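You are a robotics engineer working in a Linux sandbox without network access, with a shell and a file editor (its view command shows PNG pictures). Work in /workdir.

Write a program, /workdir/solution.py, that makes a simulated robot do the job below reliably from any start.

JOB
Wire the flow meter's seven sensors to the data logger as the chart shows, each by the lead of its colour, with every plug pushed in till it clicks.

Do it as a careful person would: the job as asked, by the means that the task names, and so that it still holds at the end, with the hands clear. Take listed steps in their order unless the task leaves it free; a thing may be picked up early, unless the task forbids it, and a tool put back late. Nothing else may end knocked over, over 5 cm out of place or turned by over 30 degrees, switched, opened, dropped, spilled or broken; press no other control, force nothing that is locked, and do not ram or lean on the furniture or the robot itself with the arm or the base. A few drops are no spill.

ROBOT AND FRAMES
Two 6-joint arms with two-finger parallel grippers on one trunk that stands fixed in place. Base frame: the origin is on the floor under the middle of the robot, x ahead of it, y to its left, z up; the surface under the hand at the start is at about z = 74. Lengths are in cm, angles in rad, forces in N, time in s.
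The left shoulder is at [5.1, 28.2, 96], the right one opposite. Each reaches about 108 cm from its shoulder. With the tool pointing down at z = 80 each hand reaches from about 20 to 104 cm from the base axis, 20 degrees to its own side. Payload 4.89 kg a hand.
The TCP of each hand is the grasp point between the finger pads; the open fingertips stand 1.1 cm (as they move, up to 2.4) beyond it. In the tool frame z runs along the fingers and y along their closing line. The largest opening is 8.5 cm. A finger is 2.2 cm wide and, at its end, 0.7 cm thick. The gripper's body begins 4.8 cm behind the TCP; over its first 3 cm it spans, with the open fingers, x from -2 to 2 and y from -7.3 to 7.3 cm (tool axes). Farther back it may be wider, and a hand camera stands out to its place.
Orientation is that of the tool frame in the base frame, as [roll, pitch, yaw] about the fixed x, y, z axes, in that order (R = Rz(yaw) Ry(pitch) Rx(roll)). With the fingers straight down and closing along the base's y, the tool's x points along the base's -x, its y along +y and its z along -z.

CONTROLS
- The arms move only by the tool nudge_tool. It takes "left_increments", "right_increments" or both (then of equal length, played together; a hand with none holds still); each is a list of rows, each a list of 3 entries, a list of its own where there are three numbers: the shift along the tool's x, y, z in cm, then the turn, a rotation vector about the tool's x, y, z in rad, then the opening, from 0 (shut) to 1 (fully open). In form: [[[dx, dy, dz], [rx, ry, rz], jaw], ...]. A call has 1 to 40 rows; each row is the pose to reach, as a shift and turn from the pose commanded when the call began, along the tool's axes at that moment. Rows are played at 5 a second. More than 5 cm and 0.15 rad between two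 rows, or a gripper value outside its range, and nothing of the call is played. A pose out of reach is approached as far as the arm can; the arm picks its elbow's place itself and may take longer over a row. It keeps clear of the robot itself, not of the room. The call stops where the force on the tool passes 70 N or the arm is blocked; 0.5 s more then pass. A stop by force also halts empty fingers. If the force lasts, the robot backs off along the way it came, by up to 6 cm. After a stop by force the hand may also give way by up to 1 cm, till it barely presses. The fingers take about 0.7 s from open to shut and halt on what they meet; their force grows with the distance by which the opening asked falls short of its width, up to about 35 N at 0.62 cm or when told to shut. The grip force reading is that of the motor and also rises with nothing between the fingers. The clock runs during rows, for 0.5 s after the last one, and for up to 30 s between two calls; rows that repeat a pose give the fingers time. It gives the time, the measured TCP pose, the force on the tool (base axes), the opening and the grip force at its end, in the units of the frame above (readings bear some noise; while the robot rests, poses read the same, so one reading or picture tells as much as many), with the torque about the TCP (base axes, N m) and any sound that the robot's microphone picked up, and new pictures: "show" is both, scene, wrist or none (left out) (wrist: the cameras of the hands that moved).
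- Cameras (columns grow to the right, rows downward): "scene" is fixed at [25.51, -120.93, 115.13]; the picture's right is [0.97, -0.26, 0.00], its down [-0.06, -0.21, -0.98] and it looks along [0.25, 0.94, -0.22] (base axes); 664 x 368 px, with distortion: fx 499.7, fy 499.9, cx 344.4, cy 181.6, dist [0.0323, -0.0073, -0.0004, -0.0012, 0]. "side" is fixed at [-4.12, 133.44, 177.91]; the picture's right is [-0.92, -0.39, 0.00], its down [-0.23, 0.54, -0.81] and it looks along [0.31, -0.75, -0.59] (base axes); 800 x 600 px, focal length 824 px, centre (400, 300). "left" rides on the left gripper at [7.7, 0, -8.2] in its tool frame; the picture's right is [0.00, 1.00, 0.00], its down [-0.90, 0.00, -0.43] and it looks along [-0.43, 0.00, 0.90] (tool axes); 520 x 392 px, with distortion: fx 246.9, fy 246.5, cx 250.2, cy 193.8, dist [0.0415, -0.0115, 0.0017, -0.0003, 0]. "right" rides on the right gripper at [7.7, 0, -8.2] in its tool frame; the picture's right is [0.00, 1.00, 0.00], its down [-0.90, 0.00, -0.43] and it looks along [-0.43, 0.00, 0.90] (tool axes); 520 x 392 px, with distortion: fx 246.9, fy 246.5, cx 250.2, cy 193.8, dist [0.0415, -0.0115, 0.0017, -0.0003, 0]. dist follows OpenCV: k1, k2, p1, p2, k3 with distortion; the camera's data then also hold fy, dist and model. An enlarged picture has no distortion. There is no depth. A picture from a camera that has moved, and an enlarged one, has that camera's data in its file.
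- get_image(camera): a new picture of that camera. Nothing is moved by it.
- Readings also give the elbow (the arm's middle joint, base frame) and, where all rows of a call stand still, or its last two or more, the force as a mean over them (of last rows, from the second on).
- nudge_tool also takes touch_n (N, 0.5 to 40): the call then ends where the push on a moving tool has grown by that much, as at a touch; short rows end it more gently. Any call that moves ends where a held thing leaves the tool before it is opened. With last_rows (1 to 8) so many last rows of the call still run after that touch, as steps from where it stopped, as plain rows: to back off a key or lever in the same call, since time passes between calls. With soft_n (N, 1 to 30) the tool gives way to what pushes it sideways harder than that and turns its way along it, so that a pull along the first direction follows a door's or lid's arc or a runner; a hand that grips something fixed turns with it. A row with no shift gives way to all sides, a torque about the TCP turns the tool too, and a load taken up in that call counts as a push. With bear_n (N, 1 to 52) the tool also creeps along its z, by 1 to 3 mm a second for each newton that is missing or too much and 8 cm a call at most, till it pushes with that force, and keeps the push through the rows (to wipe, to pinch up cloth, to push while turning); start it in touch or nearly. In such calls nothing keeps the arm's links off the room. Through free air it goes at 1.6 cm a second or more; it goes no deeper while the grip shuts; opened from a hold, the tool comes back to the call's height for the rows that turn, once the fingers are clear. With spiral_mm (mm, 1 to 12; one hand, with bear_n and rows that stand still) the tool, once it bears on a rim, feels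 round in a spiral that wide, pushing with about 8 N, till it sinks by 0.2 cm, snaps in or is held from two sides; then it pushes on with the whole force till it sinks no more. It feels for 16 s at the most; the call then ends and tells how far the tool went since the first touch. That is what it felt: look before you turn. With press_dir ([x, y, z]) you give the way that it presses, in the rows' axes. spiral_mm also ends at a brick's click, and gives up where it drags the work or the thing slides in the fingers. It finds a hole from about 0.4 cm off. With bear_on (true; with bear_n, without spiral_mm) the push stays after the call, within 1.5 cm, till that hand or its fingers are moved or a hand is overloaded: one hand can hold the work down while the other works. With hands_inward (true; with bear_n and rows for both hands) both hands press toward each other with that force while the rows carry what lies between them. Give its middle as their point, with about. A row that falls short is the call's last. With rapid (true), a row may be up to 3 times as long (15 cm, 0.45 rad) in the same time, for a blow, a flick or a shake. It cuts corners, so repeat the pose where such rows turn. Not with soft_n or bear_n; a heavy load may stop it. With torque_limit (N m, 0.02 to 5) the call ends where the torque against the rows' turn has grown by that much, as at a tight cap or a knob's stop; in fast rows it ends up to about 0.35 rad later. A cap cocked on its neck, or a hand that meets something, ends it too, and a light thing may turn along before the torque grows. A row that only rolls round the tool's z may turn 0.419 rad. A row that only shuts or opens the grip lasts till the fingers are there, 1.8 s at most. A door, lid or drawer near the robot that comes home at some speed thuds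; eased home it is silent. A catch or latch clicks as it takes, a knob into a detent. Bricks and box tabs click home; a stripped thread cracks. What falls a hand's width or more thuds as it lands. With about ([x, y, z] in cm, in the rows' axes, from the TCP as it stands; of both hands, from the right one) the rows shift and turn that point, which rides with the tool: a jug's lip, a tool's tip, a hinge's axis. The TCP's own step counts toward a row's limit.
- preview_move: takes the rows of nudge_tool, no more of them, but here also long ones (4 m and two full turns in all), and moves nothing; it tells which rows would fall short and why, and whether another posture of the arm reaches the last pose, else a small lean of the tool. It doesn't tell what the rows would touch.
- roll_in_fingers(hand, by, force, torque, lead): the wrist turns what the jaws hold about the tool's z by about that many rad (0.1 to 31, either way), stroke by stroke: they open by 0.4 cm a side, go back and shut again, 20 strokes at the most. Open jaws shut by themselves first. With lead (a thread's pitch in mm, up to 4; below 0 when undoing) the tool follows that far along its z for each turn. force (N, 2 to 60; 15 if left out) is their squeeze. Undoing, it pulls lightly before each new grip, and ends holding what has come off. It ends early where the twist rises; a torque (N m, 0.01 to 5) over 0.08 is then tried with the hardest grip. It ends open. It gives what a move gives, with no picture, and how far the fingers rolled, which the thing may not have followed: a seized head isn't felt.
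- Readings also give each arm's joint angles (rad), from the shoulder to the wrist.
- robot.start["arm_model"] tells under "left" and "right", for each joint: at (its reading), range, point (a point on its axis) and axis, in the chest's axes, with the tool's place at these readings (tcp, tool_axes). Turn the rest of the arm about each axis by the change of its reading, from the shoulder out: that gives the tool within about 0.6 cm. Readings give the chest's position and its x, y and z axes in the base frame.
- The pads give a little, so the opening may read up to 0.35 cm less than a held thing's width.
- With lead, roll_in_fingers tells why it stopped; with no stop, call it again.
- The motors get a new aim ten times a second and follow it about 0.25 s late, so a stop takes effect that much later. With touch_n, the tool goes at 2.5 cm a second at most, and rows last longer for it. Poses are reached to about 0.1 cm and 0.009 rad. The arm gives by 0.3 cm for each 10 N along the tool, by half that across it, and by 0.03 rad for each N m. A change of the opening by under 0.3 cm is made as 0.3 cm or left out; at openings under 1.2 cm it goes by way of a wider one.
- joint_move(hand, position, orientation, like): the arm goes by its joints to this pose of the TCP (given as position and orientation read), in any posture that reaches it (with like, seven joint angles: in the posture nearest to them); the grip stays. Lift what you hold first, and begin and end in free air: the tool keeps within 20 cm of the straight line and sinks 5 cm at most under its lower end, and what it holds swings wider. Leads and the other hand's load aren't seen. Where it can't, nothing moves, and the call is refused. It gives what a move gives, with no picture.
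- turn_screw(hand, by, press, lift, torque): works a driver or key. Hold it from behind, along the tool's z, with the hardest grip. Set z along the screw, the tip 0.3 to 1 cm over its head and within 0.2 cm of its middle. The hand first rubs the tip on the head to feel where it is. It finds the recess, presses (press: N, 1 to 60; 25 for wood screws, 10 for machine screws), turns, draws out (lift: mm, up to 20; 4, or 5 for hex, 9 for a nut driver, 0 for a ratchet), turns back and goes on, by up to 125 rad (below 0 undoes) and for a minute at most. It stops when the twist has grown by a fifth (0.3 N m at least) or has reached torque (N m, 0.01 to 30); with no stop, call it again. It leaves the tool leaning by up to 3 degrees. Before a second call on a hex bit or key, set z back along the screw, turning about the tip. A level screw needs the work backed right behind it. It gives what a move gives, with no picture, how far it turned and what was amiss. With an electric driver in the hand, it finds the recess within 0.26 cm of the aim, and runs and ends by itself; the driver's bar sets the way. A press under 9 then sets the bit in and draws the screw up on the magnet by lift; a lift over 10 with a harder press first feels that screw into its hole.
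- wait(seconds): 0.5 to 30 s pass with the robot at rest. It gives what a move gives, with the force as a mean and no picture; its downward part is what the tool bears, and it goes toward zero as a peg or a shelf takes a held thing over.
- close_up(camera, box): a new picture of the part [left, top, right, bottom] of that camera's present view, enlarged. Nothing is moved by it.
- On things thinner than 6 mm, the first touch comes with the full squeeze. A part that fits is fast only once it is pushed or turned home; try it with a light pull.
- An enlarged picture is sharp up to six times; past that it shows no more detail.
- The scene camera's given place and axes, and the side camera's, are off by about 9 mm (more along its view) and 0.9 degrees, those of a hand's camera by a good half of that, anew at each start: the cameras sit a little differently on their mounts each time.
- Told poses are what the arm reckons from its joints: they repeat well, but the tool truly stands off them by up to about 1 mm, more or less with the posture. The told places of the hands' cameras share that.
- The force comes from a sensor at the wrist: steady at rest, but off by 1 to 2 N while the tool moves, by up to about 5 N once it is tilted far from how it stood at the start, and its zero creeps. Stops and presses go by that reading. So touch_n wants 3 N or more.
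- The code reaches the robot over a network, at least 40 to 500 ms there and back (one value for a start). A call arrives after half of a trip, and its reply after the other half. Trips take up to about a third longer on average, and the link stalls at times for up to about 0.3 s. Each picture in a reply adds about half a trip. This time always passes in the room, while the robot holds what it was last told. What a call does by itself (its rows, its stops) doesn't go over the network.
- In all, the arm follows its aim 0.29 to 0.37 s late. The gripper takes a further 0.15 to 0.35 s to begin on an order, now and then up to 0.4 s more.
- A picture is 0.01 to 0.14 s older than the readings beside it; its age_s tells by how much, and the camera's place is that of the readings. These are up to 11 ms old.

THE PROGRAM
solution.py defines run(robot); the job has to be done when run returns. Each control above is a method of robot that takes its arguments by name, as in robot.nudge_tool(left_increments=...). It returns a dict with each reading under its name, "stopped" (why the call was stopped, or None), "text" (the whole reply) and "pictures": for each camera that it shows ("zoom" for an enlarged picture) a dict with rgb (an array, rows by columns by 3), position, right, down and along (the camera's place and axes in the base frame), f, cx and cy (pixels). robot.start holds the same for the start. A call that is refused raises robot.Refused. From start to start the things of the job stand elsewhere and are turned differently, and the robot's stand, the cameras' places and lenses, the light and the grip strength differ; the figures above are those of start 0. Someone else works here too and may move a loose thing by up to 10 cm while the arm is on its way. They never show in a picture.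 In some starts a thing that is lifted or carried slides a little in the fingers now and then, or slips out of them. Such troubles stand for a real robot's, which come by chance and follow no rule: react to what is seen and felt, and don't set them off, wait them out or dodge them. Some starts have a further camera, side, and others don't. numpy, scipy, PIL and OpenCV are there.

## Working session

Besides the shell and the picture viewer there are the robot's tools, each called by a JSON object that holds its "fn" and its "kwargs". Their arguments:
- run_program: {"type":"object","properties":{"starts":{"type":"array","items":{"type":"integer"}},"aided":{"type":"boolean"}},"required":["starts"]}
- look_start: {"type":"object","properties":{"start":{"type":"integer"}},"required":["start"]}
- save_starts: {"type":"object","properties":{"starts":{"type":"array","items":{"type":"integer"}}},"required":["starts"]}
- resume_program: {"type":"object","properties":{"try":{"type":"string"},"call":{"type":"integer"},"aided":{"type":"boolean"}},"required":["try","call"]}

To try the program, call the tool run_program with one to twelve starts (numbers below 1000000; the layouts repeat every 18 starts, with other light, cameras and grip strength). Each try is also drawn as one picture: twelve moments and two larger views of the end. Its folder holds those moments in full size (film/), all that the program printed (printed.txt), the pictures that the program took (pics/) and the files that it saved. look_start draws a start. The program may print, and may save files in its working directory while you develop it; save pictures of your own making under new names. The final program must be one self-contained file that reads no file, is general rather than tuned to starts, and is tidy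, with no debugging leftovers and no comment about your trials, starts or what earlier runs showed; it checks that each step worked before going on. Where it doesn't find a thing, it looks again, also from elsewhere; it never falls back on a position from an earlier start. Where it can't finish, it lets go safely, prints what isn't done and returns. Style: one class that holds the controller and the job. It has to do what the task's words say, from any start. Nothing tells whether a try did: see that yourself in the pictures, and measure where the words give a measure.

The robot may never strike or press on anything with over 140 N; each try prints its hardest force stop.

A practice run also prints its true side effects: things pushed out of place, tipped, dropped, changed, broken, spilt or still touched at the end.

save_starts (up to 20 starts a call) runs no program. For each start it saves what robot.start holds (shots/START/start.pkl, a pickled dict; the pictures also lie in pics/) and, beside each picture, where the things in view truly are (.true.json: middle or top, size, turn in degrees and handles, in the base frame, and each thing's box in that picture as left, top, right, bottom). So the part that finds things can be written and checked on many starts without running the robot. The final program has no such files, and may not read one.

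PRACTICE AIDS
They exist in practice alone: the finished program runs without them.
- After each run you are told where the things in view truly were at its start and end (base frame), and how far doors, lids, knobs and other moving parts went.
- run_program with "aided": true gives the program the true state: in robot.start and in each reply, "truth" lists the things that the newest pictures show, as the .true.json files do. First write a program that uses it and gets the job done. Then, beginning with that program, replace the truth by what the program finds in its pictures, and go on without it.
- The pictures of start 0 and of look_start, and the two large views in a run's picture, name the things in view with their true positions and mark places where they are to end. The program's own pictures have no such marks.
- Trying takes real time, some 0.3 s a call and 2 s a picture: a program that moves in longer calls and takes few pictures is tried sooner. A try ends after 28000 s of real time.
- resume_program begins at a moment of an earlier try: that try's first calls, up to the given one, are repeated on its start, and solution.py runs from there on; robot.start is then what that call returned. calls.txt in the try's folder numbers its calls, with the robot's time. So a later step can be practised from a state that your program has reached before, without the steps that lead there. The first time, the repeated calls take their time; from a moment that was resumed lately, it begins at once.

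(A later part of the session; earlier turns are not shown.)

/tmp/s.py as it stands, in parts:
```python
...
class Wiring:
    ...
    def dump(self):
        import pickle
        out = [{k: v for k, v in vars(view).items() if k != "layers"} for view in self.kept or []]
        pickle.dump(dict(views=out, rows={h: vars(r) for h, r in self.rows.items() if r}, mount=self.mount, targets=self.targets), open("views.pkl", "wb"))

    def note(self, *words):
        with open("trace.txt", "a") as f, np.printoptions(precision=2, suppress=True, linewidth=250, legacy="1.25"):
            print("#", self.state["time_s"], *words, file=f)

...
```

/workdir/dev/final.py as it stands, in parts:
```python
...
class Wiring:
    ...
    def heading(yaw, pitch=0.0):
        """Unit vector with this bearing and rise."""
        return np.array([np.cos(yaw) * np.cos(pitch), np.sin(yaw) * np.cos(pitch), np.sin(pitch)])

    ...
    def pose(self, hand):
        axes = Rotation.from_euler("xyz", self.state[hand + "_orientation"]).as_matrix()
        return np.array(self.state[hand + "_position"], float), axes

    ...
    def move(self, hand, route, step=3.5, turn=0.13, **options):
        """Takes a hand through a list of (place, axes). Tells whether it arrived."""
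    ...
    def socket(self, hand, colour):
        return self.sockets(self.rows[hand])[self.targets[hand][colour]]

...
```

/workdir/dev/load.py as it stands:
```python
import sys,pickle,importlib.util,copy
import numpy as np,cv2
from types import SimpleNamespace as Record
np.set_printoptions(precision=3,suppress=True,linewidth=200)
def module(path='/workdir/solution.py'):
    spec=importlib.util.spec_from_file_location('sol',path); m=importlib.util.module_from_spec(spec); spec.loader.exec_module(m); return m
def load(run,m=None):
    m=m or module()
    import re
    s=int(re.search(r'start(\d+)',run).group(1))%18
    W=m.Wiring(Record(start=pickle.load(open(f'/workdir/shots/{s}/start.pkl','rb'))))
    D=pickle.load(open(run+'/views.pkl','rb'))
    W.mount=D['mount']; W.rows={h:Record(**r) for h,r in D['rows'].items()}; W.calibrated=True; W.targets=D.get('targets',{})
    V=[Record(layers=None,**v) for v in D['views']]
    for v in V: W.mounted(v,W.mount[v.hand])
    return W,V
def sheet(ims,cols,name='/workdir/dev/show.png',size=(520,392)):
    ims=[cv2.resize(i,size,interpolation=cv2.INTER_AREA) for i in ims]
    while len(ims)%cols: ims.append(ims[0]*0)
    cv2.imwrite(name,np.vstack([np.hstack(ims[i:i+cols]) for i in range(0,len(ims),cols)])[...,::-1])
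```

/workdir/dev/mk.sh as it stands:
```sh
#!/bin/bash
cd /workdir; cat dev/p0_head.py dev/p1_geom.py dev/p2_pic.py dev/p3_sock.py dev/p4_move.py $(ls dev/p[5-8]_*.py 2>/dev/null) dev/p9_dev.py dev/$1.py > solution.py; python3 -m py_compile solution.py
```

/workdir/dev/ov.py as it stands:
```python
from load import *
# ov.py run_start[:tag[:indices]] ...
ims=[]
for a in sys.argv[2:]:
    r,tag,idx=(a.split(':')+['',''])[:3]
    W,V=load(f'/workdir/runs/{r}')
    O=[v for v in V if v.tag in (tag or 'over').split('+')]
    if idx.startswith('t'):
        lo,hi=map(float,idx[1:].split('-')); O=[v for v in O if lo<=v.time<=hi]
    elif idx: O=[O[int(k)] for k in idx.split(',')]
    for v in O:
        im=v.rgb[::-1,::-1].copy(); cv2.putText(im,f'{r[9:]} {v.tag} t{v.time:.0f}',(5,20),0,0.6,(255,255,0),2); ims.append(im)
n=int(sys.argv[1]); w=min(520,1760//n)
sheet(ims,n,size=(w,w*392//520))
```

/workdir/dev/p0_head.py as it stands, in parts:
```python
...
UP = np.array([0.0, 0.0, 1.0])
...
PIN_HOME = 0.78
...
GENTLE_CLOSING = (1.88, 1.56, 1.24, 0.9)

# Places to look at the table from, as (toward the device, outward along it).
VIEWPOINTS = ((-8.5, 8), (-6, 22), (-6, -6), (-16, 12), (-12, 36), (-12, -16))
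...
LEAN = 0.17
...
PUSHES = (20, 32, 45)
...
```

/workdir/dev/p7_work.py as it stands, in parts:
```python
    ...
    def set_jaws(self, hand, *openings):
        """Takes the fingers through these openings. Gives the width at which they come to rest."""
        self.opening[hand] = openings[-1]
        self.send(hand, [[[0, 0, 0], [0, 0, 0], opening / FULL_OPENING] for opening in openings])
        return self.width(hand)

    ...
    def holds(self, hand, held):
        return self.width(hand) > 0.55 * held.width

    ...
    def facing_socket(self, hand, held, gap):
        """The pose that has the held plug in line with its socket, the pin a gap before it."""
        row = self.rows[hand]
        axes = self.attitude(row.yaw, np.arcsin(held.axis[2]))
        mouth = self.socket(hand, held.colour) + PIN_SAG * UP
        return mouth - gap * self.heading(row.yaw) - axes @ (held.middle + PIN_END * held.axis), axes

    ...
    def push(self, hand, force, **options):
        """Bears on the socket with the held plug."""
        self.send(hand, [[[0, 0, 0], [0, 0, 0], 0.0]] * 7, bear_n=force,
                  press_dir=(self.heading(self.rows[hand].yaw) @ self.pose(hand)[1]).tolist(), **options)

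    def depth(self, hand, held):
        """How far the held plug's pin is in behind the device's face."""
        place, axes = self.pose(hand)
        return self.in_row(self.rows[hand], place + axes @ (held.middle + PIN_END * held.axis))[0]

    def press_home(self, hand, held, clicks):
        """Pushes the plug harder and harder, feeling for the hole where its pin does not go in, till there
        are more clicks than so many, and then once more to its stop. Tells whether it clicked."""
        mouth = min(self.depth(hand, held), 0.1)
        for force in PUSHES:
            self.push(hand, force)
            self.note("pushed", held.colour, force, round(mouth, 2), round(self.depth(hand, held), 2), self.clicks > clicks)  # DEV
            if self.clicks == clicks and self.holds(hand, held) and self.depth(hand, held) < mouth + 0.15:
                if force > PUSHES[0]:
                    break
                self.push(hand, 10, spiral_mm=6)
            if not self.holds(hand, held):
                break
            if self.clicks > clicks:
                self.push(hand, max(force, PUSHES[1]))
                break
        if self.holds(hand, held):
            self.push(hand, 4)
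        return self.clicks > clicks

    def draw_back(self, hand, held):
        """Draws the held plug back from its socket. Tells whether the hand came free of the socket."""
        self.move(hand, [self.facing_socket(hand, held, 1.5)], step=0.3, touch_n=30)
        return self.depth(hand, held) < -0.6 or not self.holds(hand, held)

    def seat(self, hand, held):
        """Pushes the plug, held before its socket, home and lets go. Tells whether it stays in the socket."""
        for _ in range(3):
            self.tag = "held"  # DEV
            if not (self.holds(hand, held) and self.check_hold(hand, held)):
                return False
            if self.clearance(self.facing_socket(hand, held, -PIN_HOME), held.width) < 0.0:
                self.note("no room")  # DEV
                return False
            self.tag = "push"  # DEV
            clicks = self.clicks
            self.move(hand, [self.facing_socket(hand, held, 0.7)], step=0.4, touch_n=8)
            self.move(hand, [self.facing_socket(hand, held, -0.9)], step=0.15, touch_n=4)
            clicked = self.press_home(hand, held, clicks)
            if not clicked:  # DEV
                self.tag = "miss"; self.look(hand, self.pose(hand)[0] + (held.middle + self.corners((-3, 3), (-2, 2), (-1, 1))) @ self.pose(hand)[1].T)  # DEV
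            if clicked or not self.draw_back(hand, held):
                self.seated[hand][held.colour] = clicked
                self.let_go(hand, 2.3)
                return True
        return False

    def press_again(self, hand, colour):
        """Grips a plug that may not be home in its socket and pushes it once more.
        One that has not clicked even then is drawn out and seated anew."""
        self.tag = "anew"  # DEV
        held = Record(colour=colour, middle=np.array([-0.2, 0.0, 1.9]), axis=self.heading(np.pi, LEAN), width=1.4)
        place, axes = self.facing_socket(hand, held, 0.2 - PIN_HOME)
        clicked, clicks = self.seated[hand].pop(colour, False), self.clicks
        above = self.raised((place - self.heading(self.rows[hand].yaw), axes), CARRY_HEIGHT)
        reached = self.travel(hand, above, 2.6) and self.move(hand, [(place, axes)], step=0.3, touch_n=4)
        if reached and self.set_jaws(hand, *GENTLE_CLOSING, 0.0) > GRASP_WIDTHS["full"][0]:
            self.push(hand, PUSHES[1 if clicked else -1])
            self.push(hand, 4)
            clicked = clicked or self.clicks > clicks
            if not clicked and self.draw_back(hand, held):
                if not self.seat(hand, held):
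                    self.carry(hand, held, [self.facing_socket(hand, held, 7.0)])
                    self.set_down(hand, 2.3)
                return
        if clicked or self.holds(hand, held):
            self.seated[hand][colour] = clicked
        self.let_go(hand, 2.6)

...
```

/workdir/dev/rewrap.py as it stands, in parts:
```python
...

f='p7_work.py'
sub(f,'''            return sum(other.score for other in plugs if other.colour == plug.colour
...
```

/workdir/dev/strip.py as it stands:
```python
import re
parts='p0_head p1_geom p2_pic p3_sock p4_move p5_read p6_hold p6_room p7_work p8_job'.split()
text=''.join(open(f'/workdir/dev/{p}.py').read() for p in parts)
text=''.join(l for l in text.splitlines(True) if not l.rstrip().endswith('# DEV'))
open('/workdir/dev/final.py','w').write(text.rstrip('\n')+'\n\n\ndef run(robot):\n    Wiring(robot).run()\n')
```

{"fn": "resume_program", "kwargs": {"try": "042_start123", "call": 340}}

```text
start 123: the program ran to its end; ended at 869 s after 19 calls; force stops 0; side effects: none; picture: runs/044_start123/film.png
truly, at the start (base frame, cm): red lead middle [50.9, -14.5, 74.2]; red plug middle [49.9, 17.5, 74.7], turned -178.0 degrees; red plug middle [52.0, -46.4, 74.7], turned 2.0 degrees; yellow lead middle [63.1, -0.2, 74.3]; yellow plug middle [67.5, 31.1, 74.7], turned 174.0 degrees; yellow plug middle [59.1, -31.4, 74.7], turned 4.0 degrees; blue lead middle [69.2, -23.0, 74.2]; blue plug middle [68.5, 9.0, 74.7], turned -179.0 degrees; blue plug middle [69.9, -55.0, 74.7], turned 1.0 degrees; green lead middle [57.4, -14.0, 74.2]; green plug middle [57.4, 18.0, 74.7], turned -180.0 degrees; green plug middle [57.4, -46.0, 74.7], turned 0.0 degrees; white lead middle [66.0, -8.0, 74.2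]; white plug middle [65.6, 24.0, 74.8], turned -179.0 degrees; white plug middle [65.8, -40.0, 74.7], turned 0.0 degrees; purple lead middle [55.1, -7.1, 74.2]
truly, at the end (base frame, cm): red lead middle [57.6, 1.0, 75.4]; red plug middle [71.0, 21.5, 77.6], turned 93.0 degrees; red plug middle [71.0, -19.7, 77.6], turned 92.0 degrees; yellow lead middle [59.0, -4.4, 75.3]; yellow plug middle [71.0, 17.0, 77.6], turned 93.0 degrees; yellow plug middle [71.0, -27.5, 77.6], turned 92.0 degrees; blue lead middle [64.1, -3.1, 75.1]; blue plug middle [71.0, 12.5, 77.6], turned 94.0 degrees; blue plug middle [71.0, -15.8, 77.6], turned 92.0 degrees; green lead middle [58.4, -14.1, 75.4]; green plug middle [71.0, 8.0, 77.6], turned 89.0 degrees; green plug middle [71.0, -35.3, 77.6], turned 87.0 degrees; white lead middle [63.4, -6.5, 75.3]; white plug middle [71.0, 3.6, 77.5], turned -92.0 degrees; white plug middle [71.0, -23.6, 77.6], turned 90.0 degrees; purple lead middle [55.5, -21.4, 74.8]
0.75
20 0.45882382804786187 0
32 0.8671580451163243 1
miss r 850.0 [70.84, -35.26, 79.31] [-3.136, 0.155, 3.138] F [-1.5, -2.2, -5.8] w 1.4 17.4   
miss r 851.9 [70.84, -35.26, 79.31] [-3.136, 0.155, 3.138] F [-0.7, 0.3, -0.4] w 2.31 0.0   
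miss r 854.2 [67.7, -35.18, 79.03] [3.136, 0.044, -3.138] F [-0.5, 0.7, -0.2] w 2.31 0.0   
miss r 856.8 [67.7, -35.18, 79.02] [3.136, 0.042, -3.138] F [-0.5, 0.4, 0.1] w 0.75 28.5   
miss r 858.3 [67.68, -35.22, 79.32] [3.136, 0.038, -3.138] F [-1.2, 0.5, -2.3] w 0.75 29.2   
miss r 860.9 [67.72, -35.16, 79.26] [3.134, 0.024, -3.138] F [-18.8, 0.9, -0.3] w 0.75 28.5   
miss r 863.4 [68.14, -35.2, 79.22] [3.136, 0.014, -3.14] F [-30.3, -1.8, 0.9] w 0.75 29.0 snap  
miss r 866.0 [68.14, -35.2, 79.32] [3.135, 0.037, -3.138] F [-3.6, 0.3, -2.3] w 0.75 28.8   
miss r 867.4 [68.17, -35.2, 79.36] [3.138, 0.042, -3.136] F [-0.2, 0.3, -0.4] w 2.31 0.1   
miss r 869.1 [68.16, -35.18, 83.46] [3.138, 0.042, -3.136] F [-0.2, 0.4, -0.8] w 2.31 0.1
```

```bash
cd /workdir/dev; python3 ov.py 3 044_start123:miss:t0-2000
```

```text
(no output)
```

View /workdir/dev/show.png

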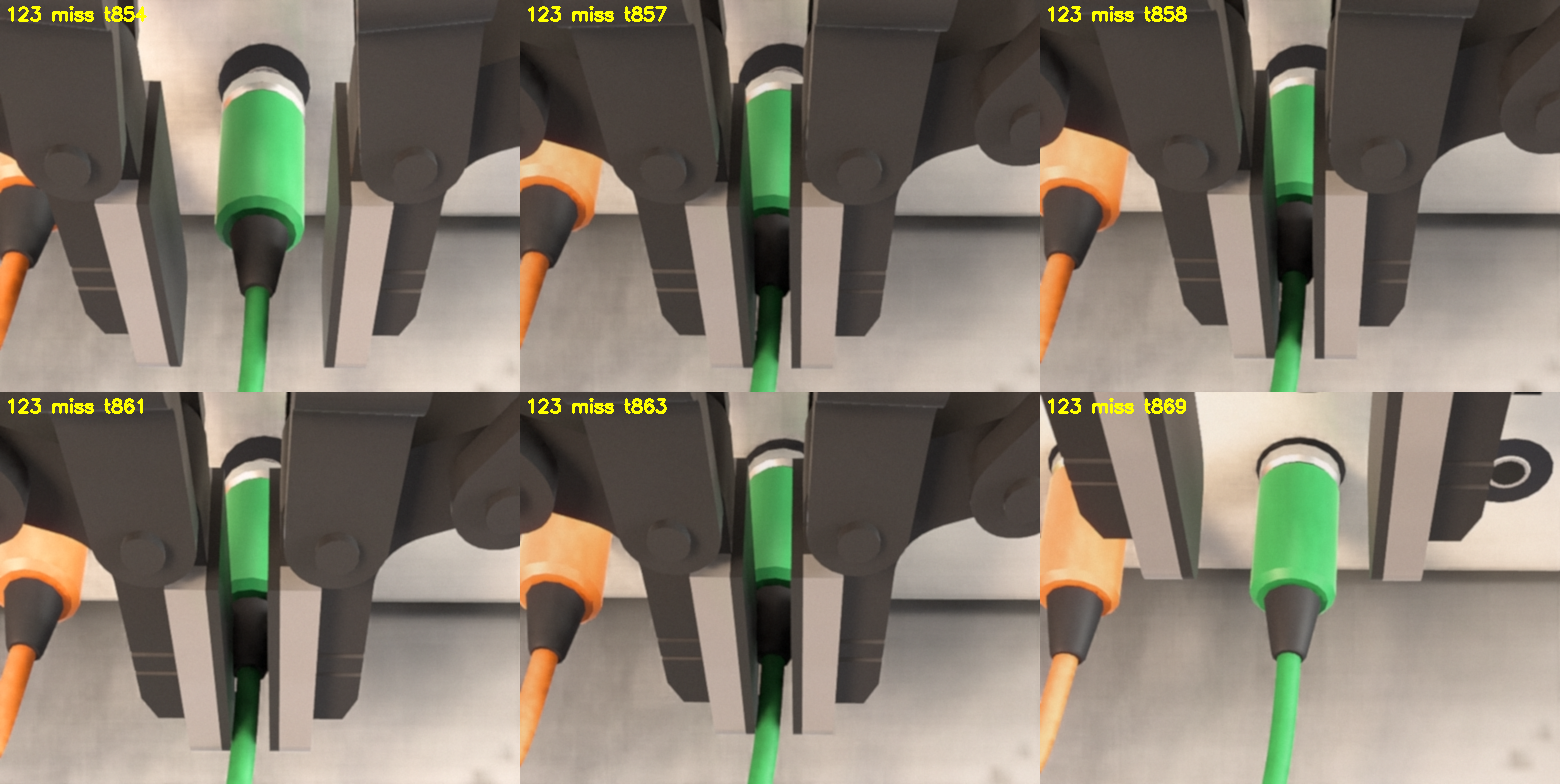

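```bash
cd /workdir/dev; python3 - <<'E'
s=open("p7_work.py").read()
old=s[s.index("    def press_home(self"):s.index("    def draw_back(self")]
new='''    def press_home(self, hand, held, clicks):
        """Pushes the plug harder and harder, feeling for the hole where its pin does not go in, till there
        are more clicks than so many, and then once more to its stop. Tells whether it clicked."""
        mouth = min(self.depth(hand, held), 0.1)
        for force in PUSHES:
            self.push(hand, force)
            self.note("pushed", held.colour, force, round(mouth, 2), round(self.depth(hand, held), 2), self.clicks > clicks)  # DEV
            if self.clicks == clicks and self.holds(hand, held) and self.depth(hand, held) < mouth + 0.15:
                if force > PUSHES[0]:
                    break
                self.push(hand, 10, spiral_mm=6)
            if self.clicks > clicks and self.holds(hand, held):
                self.push(hand, max(force, PUSHES[1]))
            if self.clicks > clicks or not self.holds(hand, held) or self.depth(hand, held) > PIN_HOME + 0.2:
                break
        if self.holds(hand, held):
            self.push(hand, 4)
        return self.clicks > clicks

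    def shove(self, hand, held):
        """Takes a plug that is half way in its socket by its boot, lifts it level and pushes
        against the barrel's rear, where the fingers cannot slide. Tells whether it clicked."""
        self.tag = "shove"  # DEV
        clicks = self.clicks
        self.set_jaws(hand, 2.3)
        held.middle, held.axis, held.width = np.array(BOOT_HOLD), self.heading(np.pi, 0.03), BOOT_WIDTH
        self.move(hand, [self.facing_socket(hand, held, 0.0)], step=0.5, touch_n=6)
        self.set_jaws(hand, *GENTLE_CLOSING, 0.0)
        for force in PUSHES[1:]:
            if self.clicks == clicks and self.holds(hand, held):
                place, axes = self.pose(hand)
                self.move(hand, [(place + 0.3 * UP, axes)], step=0.2, touch_n=8)
                self.push(hand, force)
                self.push(hand, force)
                self.note("shoved", held.colour, force, round(self.depth(hand, held), 2), self.clicks > clicks)  # DEV
                self.push(hand, 4)
        return self.clicks > clicks

'''
s=s.replace(old,new)
s=s.replace('''            clicked = self.press_home(hand, held, clicks)
''','''            clicked = self.press_home(hand, held, clicks)
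            if not clicked and self.holds(hand, held) and self.depth(hand, held) > PIN_HOME - 0.2:
                clicked = self.shove(hand, held)
''')
s=s.replace("middle=np.array([-0.2, 0.0, 1.9]), axis=self.heading(np.pi, LEAN)","middle=np.array([-0.2, 0.0, 1.7]), axis=self.heading(np.pi, LEAN)")
open("p7_work.py","w").write(s)
s=open("p0_head.py").read()
s=s.replace('''# Places to look at the table from''','''# Where a plug's middle lies in the tool's axes when it is pushed by its boot, and what the opening reads then.
BOOT_HOLD = (-2.7, 0.0, 1.2)
BOOT_WIDTH = 0.8

# Places to look at the table from''')
open("p0_head.py","w").write(s)
E
cat > x10.py <<'E'


class Weak(Wiring):
    def press_home(self, hand, held, clicks):
        self.push(hand, 12)
        self.note("pushed", held.colour, 12, 0, round(self.depth(hand, held), 2), self.clicks > clicks)
        if self.clicks == clicks and self.depth(hand, held) > 0.2:
            self.push(hand, 4)
            print("S", end="")
            ok = self.shove(hand, held)
            print("ok" if ok else "FAIL", end=" ")
            return ok
        return super().press_home(hand, held, clicks)


def run(robot):
    job = Weak(robot)
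    try:
        job.run()
    finally:
        job.dump()
E
./mk.sh x3
```

```text
(no output)
```

{"fn": "run_program", "kwargs": {"starts": [123]}}

```text
start 123: the program ran to its end; ended at 875 s after 350 calls; force stops 0; side effects: none; picture: runs/045_start123/film.png
truly, at the start (base frame, cm): red lead middle [50.9, -14.5, 74.2]; red plug middle [49.9, 17.5, 74.7], turned -178.0 degrees; red plug middle [52.0, -46.4, 74.7], turned 2.0 degrees; yellow lead middle [63.1, -0.2, 74.3]; yellow plug middle [67.5, 31.1, 74.7], turned 174.0 degrees; yellow plug middle [59.1, -31.4, 74.7], turned 4.0 degrees; blue lead middle [69.2, -23.0, 74.2]; blue plug middle [68.5, 9.0, 74.7], turned -179.0 degrees; blue plug middle [69.9, -55.0, 74.7], turned 1.0 degrees; green lead middle [57.4, -14.0, 74.2]; green plug middle [57.4, 18.0, 74.7], turned -180.0 degrees; green plug middle [57.4, -46.0, 74.7], turned 0.0 degrees; white lead middle [66.0, -8.0, 74.2]; white plug middle [65.6, 24.0, 74.8], turned -179.0 degrees; white plug middle [65.8, -40.0, 74.7], turned 0.0 degrees; purple lead middle [55.1, -7.1, 74.2]
truly, at the end (base frame, cm): red lead middle [57.7, 1.4, 75.5]; red plug middle [71.0, 21.5, 77.6], turned 93.0 degrees; red plug middle [71.0, -19.7, 77.6], turned 91.0 degrees; yellow lead middle [59.0, -4.7, 75.2]; yellow plug middle [71.0, 17.0, 77.6], turned 93.0 degrees; yellow plug middle [71.0, -27.5, 77.6], turned 92.0 degrees; blue lead middle [65.9, -6.7, 75.3]; blue plug middle [71.0, 12.5, 77.6], turned 93.0 degrees; blue plug middle [71.0, -15.8, 77.6], turned 93.0 degrees; green lead middle [58.3, -14.0, 75.2]; green plug middle [71.0, 8.0, 77.6], turned 93.0 degrees; green plug middle [71.0, -35.3, 77.6],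 turned 92.0 degrees; white lead middle [66.6, -8.8, 75.2]; white plug middle [71.0, 3.5, 77.6], turned 89.0 degrees; white plug middle [71.0, -23.6, 77.6], turned -90.0 degrees; purple lead middle [58.0, -21.1, 75.2]
lof+ lpf~ lpf+ lbf+ lws+ lgf+ lyf+ lrf+ rbe> rbf+ rrs+ rws+ ryf+ rof+ rgf+ rpf+ !rw 0.19 All seven plugs have clicked home in the flow meter.
All seven plugs have clicked home in the data logger.
```

```bash
cd /workdir; grep -E "shove|stands|^anew" runs/045_start123/trace.txt | cut -c1-170; cd dev; ./mk.sh x10
```

```text
shove l 79.2 [70.94, -5.47, 79.31] [3.136, 0.157, -3.14] F [-0.3, 0.2, 0.5] w 2.29 0.0   
shove l 81.7 [67.33, -5.46, 79.06] [-3.137, 0.04, 3.138] F [0.3, 0.1, 0.2] w 2.29 0.1   
shove l 84.2 [67.35, -5.47, 79.09] [-3.135, 0.038, 3.138] F [0.5, -0.3, 0.2] w 0.65 27.5   
shove l 85.5 [67.32, -5.46, 79.32] [-3.135, 0.035, 3.138] F [-0.1, -0.3, -2.0] w 0.65 27.3   
shove l 87.8 [67.74, -5.61, 79.28] [-3.137, 0.01, 3.135] F [-29.3, 1.3, 3.4] w 0.65 27.3 snap  
shove l 90.0 [67.93, -5.57, 79.27] [-3.138, 0.008, 3.135] F [-30.0, 2.1, 2.2] w 0.68 28.0   
# 90.0 shoved orange 32 0.8 True
shove l 92.3 [67.86, -5.53, 79.34] [-3.135, 0.033, 3.136] F [-3.3, -1.0, -2.1] w 0.73 28.2   
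shove l 93.8 [68.02, -5.5, 79.42] [-3.14, 0.044, 3.136] F [-0.7, -0.3, 0.1] w 2.29 0.2   
shove l 95.4 [67.96, -5.46, 83.4] [-3.14, 0.044, 3.136] F [-0.4, -0.3, 0.3] w 2.29 0.0   
shove l 275.3 [71.15, 3.49, 79.43] [3.138, 0.099, 3.141] F [-0.4, -0.3, 0.5] w 2.31 0.1   
shove l 278.0 [67.25, 3.61, 78.92] [-3.134, 0.045, 3.133] F [0.0, -0.4, -0.1] w 2.31 0.0   
shove l 280.5 [67.26, 3.62, 78.93] [-3.134, 0.045, 3.135] F [-0.1, 0.1, 0.2] w 0.6 26.6   
shove l 281.7 [67.26, 3.62, 79.18] [-3.134, 0.042, 3.133] F [-0.1, 0.0, -1.8] w 0.57 27.1   
shove l 284.0 [67.62, 3.5, 79.11] [-3.137, 0.019, 3.133] F [-29.2, 2.1, 2.4] w 0.6 27.2 snap  
shove l 286.3 [67.91, 3.51, 79.12] [-3.137, 0.018, 3.133] F [-30.1, 1.5, 0.9] w 0.68 28.0   
# 286.3 shoved white 32 0.78 True
shove l 288.5 [67.88, 3.55, 79.16] [-3.135, 0.04, 3.133] F [-4.5, -0.7, -1.4] w 0.68 28.1   
shove l 290.4 [67.88, 3.55, 79.16] [-3.135, 0.04, 3.133] F [-0.6, -0.6, 0.6] w 2.29 0.1   
shove l 292.1 [67.84, 3.56, 83.53] [-3.131, 0.047, -3.141] F [-0.2, -0.4, 0.1] w 2.29 0.0   
shove r 743.9 [70.71, -35.29, 79.38] [-3.14, 0.159, 3.142] F [-0.2, -0.1, -0.2] w 2.31 0.0   
shove r 746.4 [67.47, -35.25, 79.0] [-3.14, 0.04, 3.142] F [-0.3, 0.0, -0.5] w 2.31 0.0   
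shove r 748.9 [67.48, -35.24, 78.99] [-3.14, 0.04, 3.142] F [0.0, 0.2, -0.2] w 0.68 28.1   
shove r 750.2 [67.45, -35.26, 79.23] [-3.14, 0.037, 3.142] F [-1.4, 0.0, -2.4] w 0.68 27.9   
shove r 752.4 [67.99, -35.2, 79.18] [-3.14, 0.012, 3.141] F [-29.8, -1.0, 2.8] w 0.73 28.1 snap  
shove r 754.7 [68.1, -35.23, 79.2] [-3.14, 0.01, 3.141] F [-30.0, -0.5, 1.6] w 0.73 28.4   
# 754.7 shoved green 32 0.83 True
shove r 757.0 [68.07, -35.21, 79.21] [-3.14, 0.031, 3.14] F [-6.2, -0.3, -1.8] w 0.73 28.6   
shove r 758.9 [68.07, -35.22, 79.23] [-3.14, 0.031, 3.14] F [-0.2, 0.2, -0.3] w 2.29 0.0   
shove r 760.5 [68.15, -35.21, 83.54] [-3.137, 0.038, 3.142] F [-0.3, 0.4, -0.3] w 2.29 0.0   
shove r 803.8 [70.67, -43.09, 79.42] [3.142, 0.168, -3.142] F [-1.0, -0.6, -0.8] w 2.31 0.0   
shove r 806.1 [67.47, -43.0, 79.06] [3.138, 0.037, -3.142] F [-0.4, -0.1, 0.1] w 2.31 0.1   
shove r 808.8 [67.47, -43.0, 79.05] [3.14, 0.037, -3.142] F [-0.5, -0.2, -0.2] w 0.68 27.9   
shove r 810.0 [67.46, -43.01, 79.31] [3.14, 0.035, 3.141] F [-1.1, 0.2, -2.1] w 0.68 28.4   
shove r 812.3 [67.88, -42.96, 79.17] [3.138, 0.011, 3.14] F [-27.2, -1.0, 0.9] w 0.68 28.1 snap  
shove r 814.6 [68.08, -42.99, 79.21] [3.138, 0.007, 3.141] F [-30.8, -0.5, 1.1] w 0.73 28.5   
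# 814.6 shoved purple 32 0.81 True
shove r 816.8 [68.05, -43.0, 79.21] [3.138, 0.032, 3.142] F [-3.5, 0.7, -2.4] w 0.73 28.6   
shove r 818.5 [68.16, -42.93, 79.32] [-3.142, 0.04, -3.14] F [-0.7, -0.1, 0.3] w 2.29 0.1   
shove r 820.1 [68.14, -43.02, 83.46] [-3.142, 0.04, -3.14] F [-1.0, 0.2, -0.4] w 2.29 0.0   
# 823.7 stands red -0.1 -0.03 -0.02 0.94
# 823.7 stands orange -0.18 -0.02 -0.02 0.97
# 823.7 stands yellow -0.15 -0.06 -0.03 0.99
# 823.7 stands green -0.09 -0.08 -0.05 0.65
# 823.7 stands blue -0.15 0.03 0.03 0.9
# 823.7 stands purple -0.13 -0.14 -0.06 0.49
# 823.7 stands white 0.06 -0.01 0.04 0.64
anew r 826.8 [69.07, -23.61, 82.64] [3.14, 0.167, -3.142] F [-1.0, -0.4, 0.5] w 2.6 0.1   
anew r 830.1 [70.09, -23.54, 79.41] [3.138, 0.167, -3.142] F [-0.4, 0.1, -0.2] w 2.6 0.0   
anew r 832.4 [70.09, -23.55, 79.41] [3.141, 0.166, 3.138] F [-2.1, -2.6, -0.3] w 1.4 28.3   
anew r 834.6 [70.18, -23.6, 79.43] [-3.136, 0.143, 3.141] F [-30.7, -5.7, 6.4] w 1.35 28.7   
anew r 836.9 [70.11, -23.58, 79.37] [-3.14, 0.166, 3.14] F [-2.2, -2.7, 0.1] w 1.35 28.0   
anew r 838.4 [70.16, -23.49, 79.38] [-3.14, 0.166, 3.14] F [-0.6, -0.1, 0.0] w 2.55 0.1   
anew r 840.1 [69.89, -23.48, 83.4] [-3.14, 0.166, 3.14] F [-0.4, 0.1, -0.4] w 2.6 0.0   
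anew r 844.3 [37.89, -71.99, 107.78] [3.136, 0.002, 2.64] F [-0.3, 0.1, -0.3] w 8.53 0.1   
# 850.0 stands red -0.13 0.01 0.0 0.95
# 850.0 stands orange -0.14 -0.07 -0.03 0.92
# 850.0 stands yellow -0.15 -0.01 -0.01 0.96
# 850.0 stands green -0.21 0.05 -0.04 0.75
# 850.0 stands blue -0.26 0.06 -0.02 0.88
# 850.0 stands purple -0.22 0.02 -0.04 0.64
# 850.0 stands white -0.39 0.02 -0.04 0.87
# 859.2 stands red -0.1 -0.03 -0.02 0.96
# 859.2 stands orange -0.15 -0.0 -0.03 0.98
# 859.2 stands yellow -0.13 -0.04 -0.03 1.0
# 859.2 stands green -0.16 -0.09 -0.03 0.64
# 859.2 stands blue -0.13 0.06 0.03 0.9
# 859.2 stands purple -0.16 -0.11 -0.07 0.51
# 859.2 stands white 0.11 0.03 0.01 0.66
# 868.8 stands red -0.23 0.01 0.0 0.9
# 868.8 stands orange -0.15 -0.06 -0.03 0.93
# 868.8 stands yellow -0.16 -0.03 0.02 0.97
# 868.8 stands green -0.2 0.07 -0.03 0.75
# 868.8 stands blue -0.2 0.07 -0.03 0.91
# 868.8 stands purple -0.16 0.03 -0.03 0.64
# 868.8 stands white -0.27 0.01 -0.05 0.9
```

{"fn": "run_program", "kwargs": {"starts": [128,117,98]}}

```text
start 128: the program ran to its end; ended at 1197 s after 509 calls; force stops 0; side effects: none; picture: runs/046_start128/film.png
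truly, at the start (base frame, cm): red lead middle [61.9, -9.4, 74.2]; red plug middle [60.8, 22.6, 74.7], turned -178.0 degrees; red plug middle [62.9, -41.3, 74.7], turned 2.0 degrees; yellow lead middle [70.1, -2.6, 74.2]; yellow plug middle [69.3, 29.4, 74.7], turned -179.0 degrees; yellow plug middle [71.0, -34.6, 74.7], turned 1.0 degrees; blue lead middle [78.9, -10.2, 74.2]; blue plug middle [79.0, 21.8, 74.7], turned 180.0 degrees; blue plug middle [78.9, -42.2, 74.7], turned 0.0 degrees; green lead middle [67.4, -9.0, 74.2]; green plug middle [67.4, 23.0, 74.7], turned 180.0 degrees; green plug middle [67.4, -41.0, 74.7], turned 0.0 degrees; white lead middle [76.4, -2.0, 74.2]; white plug middle [77.1, 30.0, 74.7], turned 178.0 degrees; white plug middle [75.5, -34.0, 74.7], turned -2.0 degrees; purple lead middle [63.3, -1.6, 74.2]
truly, at the end (base frame, cm): red lead middle [67.6, 5.9, 75.5]; red plug middle [81.0, 26.5, 77.6], turned 91.0 degrees; red plug middle [81.0, -14.7, 77.6], turned 88.0 degrees; yellow lead middle [69.1, -0.4, 75.1]; yellow plug middle [81.0, 22.0, 77.6], turned 93.0 degrees; yellow plug middle [81.0, -22.5, 77.6], turned 89.0 degrees; blue lead middle [75.6, 1.8, 75.9]; blue plug middle [81.0, 17.5, 77.6], turned 91.0 degrees; blue plug middle [81.0, -10.9, 77.6], turned -88.0 degrees; green lead middle [68.9, -7.2, 75.1]; green plug middle [81.0, 13.0, 77.6], turned 92.0 degrees; green plug middle [81.0, -30.3, 77.6], turned 93.0 degrees; white lead middle [71.6, -2.4, 75.2]; white plug middle [81.0, 8.5, 77.6], turned 92.0 degrees; white plug middle [81.0, -18.6, 77.6], turned 89.0 degrees; purple lead middle [67.9, -16.7, 75.3]
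SFAIL lof- SFAIL los- SFAIL los- Sok los+ lps~ Sok lps+ Sok lwf+ Sok lgf+ lbe> SFAIL lbf- lbf+ lrf] Sok lyf+ Sok lrf+ rbe> Sok rbf+ SFAIL rrs- Sok rrf+ Sok rws+ Sok ryf+ Sok rof+ rgf+ Sok rpf+ All seven plugs have clicked home in the flow meter.
All seven plugs have clicked home in the data logger.

start 117: the program ran to its end; ended at 914 s after 403 calls; force stops 0; side effects: none; picture: runs/046_start117/film.png
truly, at the start (base frame, cm): red lead middle [51.8, -11.7, 74.2]; red plug middle [50.2, 20.2, 74.7], turned -177.0 degrees; red plug middle [53.4, -43.7, 74.7], turned 2.0 degrees; yellow lead middle [60.3, 2.6, 74.2]; yellow plug middle [61.7, 34.6, 74.7], turned 177.0 degrees; yellow plug middle [59.0, -29.3, 74.7], turned -3.0 degrees; blue lead middle [68.9, -10.6, 74.4]; blue plug middle [68.0, 19.8, 74.7], turned 161.0 degrees; blue plug middle [70.0, -41.9, 74.7], turned 0.0 degrees; green lead middle [58.0, -10.8, 74.2]; green plug middle [58.1, 21.2, 74.7], turned 180.0 degrees; green plug middle [57.9, -42.8, 74.7], turned 0.0 degrees; white lead middle [71.2, -1.8, 74.2]; white plug middle [68.9, 29.9, 74.7], turned -179.0 degrees; white plug middle [71.3, -33.7, 74.7], turned 1.0 degrees; purple lead middle [54.8, -0.9, 74.2]
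truly, at the end (base frame, cm): red lead middle [57.6, 5.8, 75.4]; red plug middle [71.0, 26.5, 77.6], turned 92.0 degrees; red plug middle [71.0, -14.7, 77.6], turned 89.0 degrees; yellow lead middle [59.7, 0.8, 75.1]; yellow plug middle [71.0, 22.0, 77.6], turned 92.0 degrees; yellow plug middle [71.0, -22.5, 77.6], turned 92.0 degrees; blue lead middle [65.5, -2.2, 75.0]; blue plug middle [71.0, 17.5, 77.6], turned 91.0 degrees; blue plug middle [70.9, -10.8, 77.7], turned 84.0 degrees; green lead middle [58.9, -9.3, 75.2]; green plug middle [71.0, 13.0, 77.6], turned 91.0 degrees; green plug middle [71.0, -30.3, 77.6], turned 90.0 degrees; white lead middle [65.3, -7.1, 75.6]; white plug middle [70.9, 8.5, 77.6], turned 91.0 degrees; white plug middle [71.0, -18.7, 77.6], turned 91.0 degrees; purple lead middle [57.9, -16.8, 75.2]
Sok lof+ lps~ lpf+ Sok lwF+ Sok lgf+ Sok lbf+ Sok lyf+ Sok lrf+ rbe> Sok rbf+ Sok rrs+ Sok rys+ rwe> Sok rwf+ Sok rof+ Sok rgs+ Sok rpf+ All seven plugs have clicked home in the flow meter.
All seven plugs have clicked home in the data logger.

start 98: the program ran to its end; ended at 961 s after 416 calls; force stops 0; side effects: none; picture: runs/046_start98/film.png
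truly, at the start (base frame, cm): red lead middle [49.9, -15.7, 74.2]; red plug middle [46.3, 16.0, 74.7], turned -174.0 degrees; red plug middle [52.6, -47.5, 74.7], turned 5.0 degrees; yellow lead middle [54.5, -2.0, 74.2]; yellow plug middle [54.6, 30.0, 74.7], turned -180.0 degrees; yellow plug middle [54.6, -33.9, 74.7], turned 0.0 degrees; blue lead middle [61.8, -15.9, 74.3]; blue plug middle [66.3, 15.2, 74.7], turned 154.0 degrees; blue plug middle [60.3, -47.8, 74.7], turned -4.0 degrees; green lead middle [50.2, -12.9, 74.4]; green plug middle [51.5, 18.0, 74.7], turned -167.0 degrees; green plug middle [48.3, -43.8, 74.7], turned 12.0 degrees; white lead middle [64.7, -4.3, 74.2]; white plug middle [62.5, 27.1, 74.7], turned 168.0 degrees; white plug middle [66.2, -36.1, 74.7], turned 3.0 degrees; purple lead middle [51.5, 0.8, 74.4]
truly, at the end (base frame, cm): red lead middle [52.9, 4.9, 75.3]; red plug middle [66.0, 26.5, 77.6], turned 92.0 degrees; red plug middle [66.0, -14.7, 77.6], turned 88.0 degrees; yellow lead middle [54.1, -0.8, 75.1]; yellow plug middle [66.0, 22.0, 77.6], turned 93.0 degrees; yellow plug middle [65.9, -22.5, 77.6], turned 90.0 degrees; blue lead middle [55.7, -1.9, 75.3]; blue plug middle [66.0, 17.5, 77.6], turned 92.0 degrees; blue plug middle [66.0, -10.9, 77.6], turned 92.0 degrees; green lead middle [53.5, -8.2, 75.3]; green plug middle [66.0, 13.0, 77.6], turned -90.0 degrees; green plug middle [66.0, -30.3, 77.6], turned 88.0 degrees; white lead middle [57.8, -8.4, 75.7]; white plug middle [66.0, 8.5, 77.6], turned 91.0 degrees; white plug middle [65.9, -18.7, 77.7], turned -82.0 degrees; purple lead middle [53.7, -16.7, 75.4]
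lof+ lps~ lpb> Sok lpf+ lbe] Sok lwf+ lrf] Sok lgf+ Sok lbf+ lyf+ Sok lrf+ Sok rbs+ Sok rrf+ Sok ryf+ Sok rof+ rwe> Sok rwf+ Sok rgf+ Sok rpf+ All seven plugs have clicked home in the flow meter.
All seven plugs have clicked home in the data logger.
```

```bash
cd /workdir; for s in 128 117 98; do echo $s; grep -E "shoved|pushed" runs/046_start$s/trace.txt | cut -c1-60 | awk '{printf "%s %s %s %s %s %s | ", $2,substr($3,1,1),$4,$5,$(NF-1),$NF} END{print ""}'; done; awk '{t=($1=="#")?$2:$3; if (t>=60 && t<=115) print}' runs/046_start128/trace.txt | cut -c1-170
```

```text
128
76.4 p orange 12 0.64 False | 120.2 p orange 12 0.56 False | 164.2 p orange 12 0.67 False | 206.9 p orange 12 0.57 False | 221.3 s orange 32 0.61 True | 314.2 p purple 12 0.41 False | 328.3 s purple 32 0.58 True | 372.1 p white 12 0.22 False | 385.7 s white 32 0.75 True | 428.3 p green 12 0.26 False | 442.7 s green 32 0.76 True | 501.4 p blue 12 0.72 False | 543.5 p blue 12 0.8 True | 545.7 p blue 20 0.95 True | 618.0 p yellow 12 0.29 False | 632.0 s yellow 32 0.71 True | 674.6 p red 12 0.26 False | 688.4 s red 32 0.69 True | 770.8 p blue 12 0.39 False | 784.9 s blue 32 0.56 True | 832.3 p red 12 0.64 False | 876.5 p red 12 0.42 False | 890.5 s red 32 0.65 True | 935.5 p white 12 0.28 False | 949.5 s white 32 0.65 True | 991.8 p yellow 12 0.26 False | 1005.3 s yellow 32 0.75 True | 1050.6 p orange 12 0.32 False | 1064.3 s orange 32 0.6 True | 1106.6 p green 12 0.2 False | 1108.8 p green 20 0.37 False | 1111.1 p green 32 1.17 True | 1157.3 p purple 12 0.21 False | 1171.5 s purple 32 0.72 True | 
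117
68.3 p orange 12 0.23 False | 81.2 s orange 32 0.6 True | 166.1 p purple 12 0.19 False | 168.2 p purple 20 0.52 False | 170.3 p purple 32 1.16 True | 233.3 p white 12 0.58 False | 246.6 s white 32 0.38 True | 286.0 p green 12 0.25 False | 298.6 s green 32 0.66 True | 332.9 p blue 12 0.41 False | 346.2 s blue 32 0.62 True | 385.7 p yellow 12 0.56 False | 398.6 s yellow 32 0.43 True | 440.8 p red 12 0.45 False | 453.5 s red 32 0.62 True | 526.9 p blue 12 0.21 False | 540.0 s blue 32 0.67 True | 584.7 p red 12 0.29 False | 597.6 s red 32 0.47 True | 637.8 p yellow 12 0.27 False | 650.8 s yellow 32 0.6 True | 716.1 p white 12 0.26 False | 729.0 s white 32 0.68 True | 770.8 p orange 12 0.37 False | 783.8 s orange 32 0.54 True | 824.7 p green 12 0.35 False | 838.2 s green 32 0.73 True | 878.2 p purple 12 0.4 False | 891.0 s purple 32 0.6 True | 
98
73.2 p orange 12 0.86 True | 75.3 p orange 20 0.87 True | 197.2 p purple 12 0.32 False | 209.7 s purple 32 0.61 True | 278.5 p white 12 0.31 False | 291.4 s white 32 0.56 True | 364.0 p green 12 0.24 False | 376.5 s green 32 0.59 True | 413.9 p blue 12 0.27 False | 426.6 s blue 32 0.57 True | 466.0 p yellow 12 0.71 True | 468.2 p yellow 20 0.81 True | 511.8 p red 12 0.49 False | 524.4 s red 32 0.37 True | 573.3 p blue 12 0.44 False | 586.5 s blue 32 0.49 True | 630.3 p red 12 0.36 False | 643.4 s red 32 0.71 True | 684.5 p yellow 12 0.36 False | 697.3 s yellow 32 0.41 True | 740.6 p orange 12 0.34 False | 753.7 s orange 32 0.71 True | 818.8 p white 12 0.25 False | 832.0 s white 32 0.74 True | 873.0 p green 12 0.25 False | 885.4 s green 32 0.56 True | 925.4 p purple 12 0.29 False | 938.3 s purple 32 0.67 True | 
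carry l 63.7 [76.74, 8.19, 84.33] [-3.141, 0.169, -2.286] F [0.4, -0.1, 0.1] w 1.41 16.7   
carry l 69.5 [77.92, -0.46, 79.59] [-3.138, 0.172, -3.14] F [-0.2, -0.3, -0.1] w 1.41 17.4   
# 69.5 held orange [-0.12  0.    1.96] [-0.99  0.    0.17] -> [-0.08 -0.    2.02] [-0.99  0.01  0.17] 0.94
push l 71.5 [78.84, -0.48, 79.64] [3.14, 0.164, -3.14] F [0.3, -0.6, -0.5] w 1.41 17.3   
push l 74.2 [79.75, -0.55, 79.59] [3.14, 0.162, -3.14] F [2.3, -1.0, -1.1] w 1.41 17.1   stopped in row 9 (left hand): the force on the tool changed by as much as was ask
push l 76.4 [80.12, -0.53, 79.56] [3.135, 0.168, 3.141] F [-9.4, -0.1, 1.1] w 1.41 17.1   
# 76.4 pushed orange 12 0 0.64 False
push l 78.6 [80.12, -0.54, 79.55] [3.135, 0.173, -3.14] F [-3.7, 0.2, -0.1] w 1.41 17.4   
shove l 80.0 [80.27, -0.5, 79.58] [3.135, 0.173, -3.14] F [0.0, -1.1, -1.0] w 2.31 0.1   
shove l 82.2 [77.15, -0.59, 78.78] [-3.137, 0.029, -3.138] F [0.1, -0.5, -1.4] w 2.31 0.0   
shove l 84.7 [77.16, -0.58, 78.78] [-3.137, 0.029, -3.138] F [-0.1, -0.2, -1.3] w 0.24 28.0   
miss l 86.8 [75.71, -0.51, 78.75] [-3.137, 0.029, -3.138] F [0.4, -0.7, -0.9] w 0.24 28.2   
held l 88.4 [75.62, -0.45, 78.72] [3.138, 0.033, -3.138] F [-0.1, -1.7, -0.6] w 2.35 0.2   
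held l 90.0 [75.58, -0.42, 83.54] [3.138, 0.033, -3.138] F [-0.4, -0.5, -1.7] w 2.35 0.0   
over l 93.5 [74.1, 21.01, 94.83] [-3.137, -0.105, 3.136] F [-0.7, -0.2, -1.6] w 8.47 0.1   
# 93.5 plugs left [('p', [-20.2, 17.2], 1.6), ('w', [-5.4, 16.7], 1.5), ('y', [-13.2, 16.1], 1.6), ('g', [-15.1, 9.8], 1.6), ('r', [-21.6, 9.4], 1.6), ('b', [-3.5, 8.5], 
hover l 98.2 [79.25, -0.24, 82.35] [3.137, 0.082, 3.005] F [-0.9, -0.3, 0.0] w 2.24 0.1   
# 98.2 take orange [] 1.75 ('shallow', 2.96, 0.0, 2.2)
pick l 102.8 [79.17, -0.17, 76.97] [-3.138, 0.08, 2.946] F [-0.6, -0.1, 0.7] w 2.24 0.1   
pick l 104.9 [79.18, -0.16, 76.99] [-3.138, 0.08, 2.946] F [-0.5, -0.1, 0.9] w 1.43 16.4   
pick l 106.5 [79.19, -0.17, 78.16] [-3.138, 0.08, 2.946] F [-0.3, -0.9, -0.8] w 1.43 16.7   
pick l 108.1 [79.19, -0.17, 78.16] [-3.138, 0.08, 2.946] F [-0.2, -0.9, -0.9] w 1.43 27.6   
carry l 113.5 [78.23, -0.49, 79.83] [-3.138, 0.08, -3.14] F [-0.9, -0.2, -0.5] w 1.43 27.9   
# 113.5 held orange [-0.01  0.    2.25] [-1.    0.    0.08] -> [0.25 0.02 1.78] [-1.    0.    0.08] 0.91
```

```bash
cd /workdir/dev; sed -i 's/(place + 0.3 \* UP, axes)\], step=0.2, touch_n=8)/(place + 0.25 * UP, axes)], step=0.2, touch_n=8)/' p7_work.py; python3 - <<'E'
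s=open("p7_work.py").read()
s=s.replace('''        """Pushes the plug, held before its socket, home and lets go. Tells whether it stays in the socket."""''','''        """Pushes the plug, held before its socket, home and lets go; one along which
        the fingers slide is shoved from behind. Tells whether it stays in the socket."""''')
open("p7_work.py","w").write(s)
E
python3 strip.py; diff old6/final.py final.py; awk 'length>120' final.py | wc -l; grep -nE "DEV|open\(|pickle|truth|note\(|\.tag" final.py; cp final.py ../solution.py; rm -f ../solution.py.final_candidate; python3 -m pyflakes ../solution.py; python3 -m py_compile ../solution.py; wc -l ../solution.py
```

```text
75a76,79
> # Where a plug's middle lies in the tool's axes when it is pushed by its boot, and what the opening reads then.
> BOOT_HOLD = (-2.7, 0.0, 1.2)
> BOOT_WIDTH = 0.8
> 
1154,1156c1158
<             if not self.holds(hand, held):
<                 break
<             if self.clicks > clicks:
---
>             if self.clicks > clicks and self.holds(hand, held):
1157a1160
>             if self.clicks > clicks or not self.holds(hand, held) or self.depth(hand, held) > PIN_HOME + 0.2:
1162a1166,1182
>     def shove(self, hand, held):
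>         """Takes a plug that is half way in its socket by its boot, lifts it level and pushes
>         against the barrel's rear, where the fingers cannot slide. Tells whether it clicked."""
>         clicks = self.clicks
>         self.set_jaws(hand, 2.3)
>         held.middle, held.axis, held.width = np.array(BOOT_HOLD), self.heading(np.pi, 0.03), BOOT_WIDTH
>         self.move(hand, [self.facing_socket(hand, held, 0.0)], step=0.5, touch_n=6)
>         self.set_jaws(hand, *GENTLE_CLOSING, 0.0)
>         for force in PUSHES[1:]:
>             if self.clicks == clicks and self.holds(hand, held):
>                 place, axes = self.pose(hand)
>                 self.move(hand, [(place + 0.25 * UP, axes)], step=0.2, touch_n=8)
>                 self.push(hand, force)
>                 self.push(hand, force)
>                 self.push(hand, 4)
>         return self.clicks > clicks
> 
1169c1189,1190
<         """Pushes the plug, held before its socket, home and lets go. Tells whether it stays in the socket."""
---
>         """Pushes the plug, held before its socket, home and lets go; one along which
>         the fingers slide is shoved from behind. Tells whether it stays in the socket."""
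1178a1200,1201
>             if not clicked and self.holds(hand, held) and self.depth(hand, held) > PIN_HOME - 0.2:
>                 clicked = self.shove(hand, held)
1188c1211
<         held = Record(colour=colour, middle=np.array([-0.2, 0.0, 1.9]), axis=self.heading(np.pi, LEAN), width=1.4)
---
>         held = Record(colour=colour, middle=np.array([-0.2, 0.0, 1.7]), axis=self.heading(np.pi, LEAN), width=1.4)
0
1424 ../solution.py
python3.13: No module named pyflakes
```

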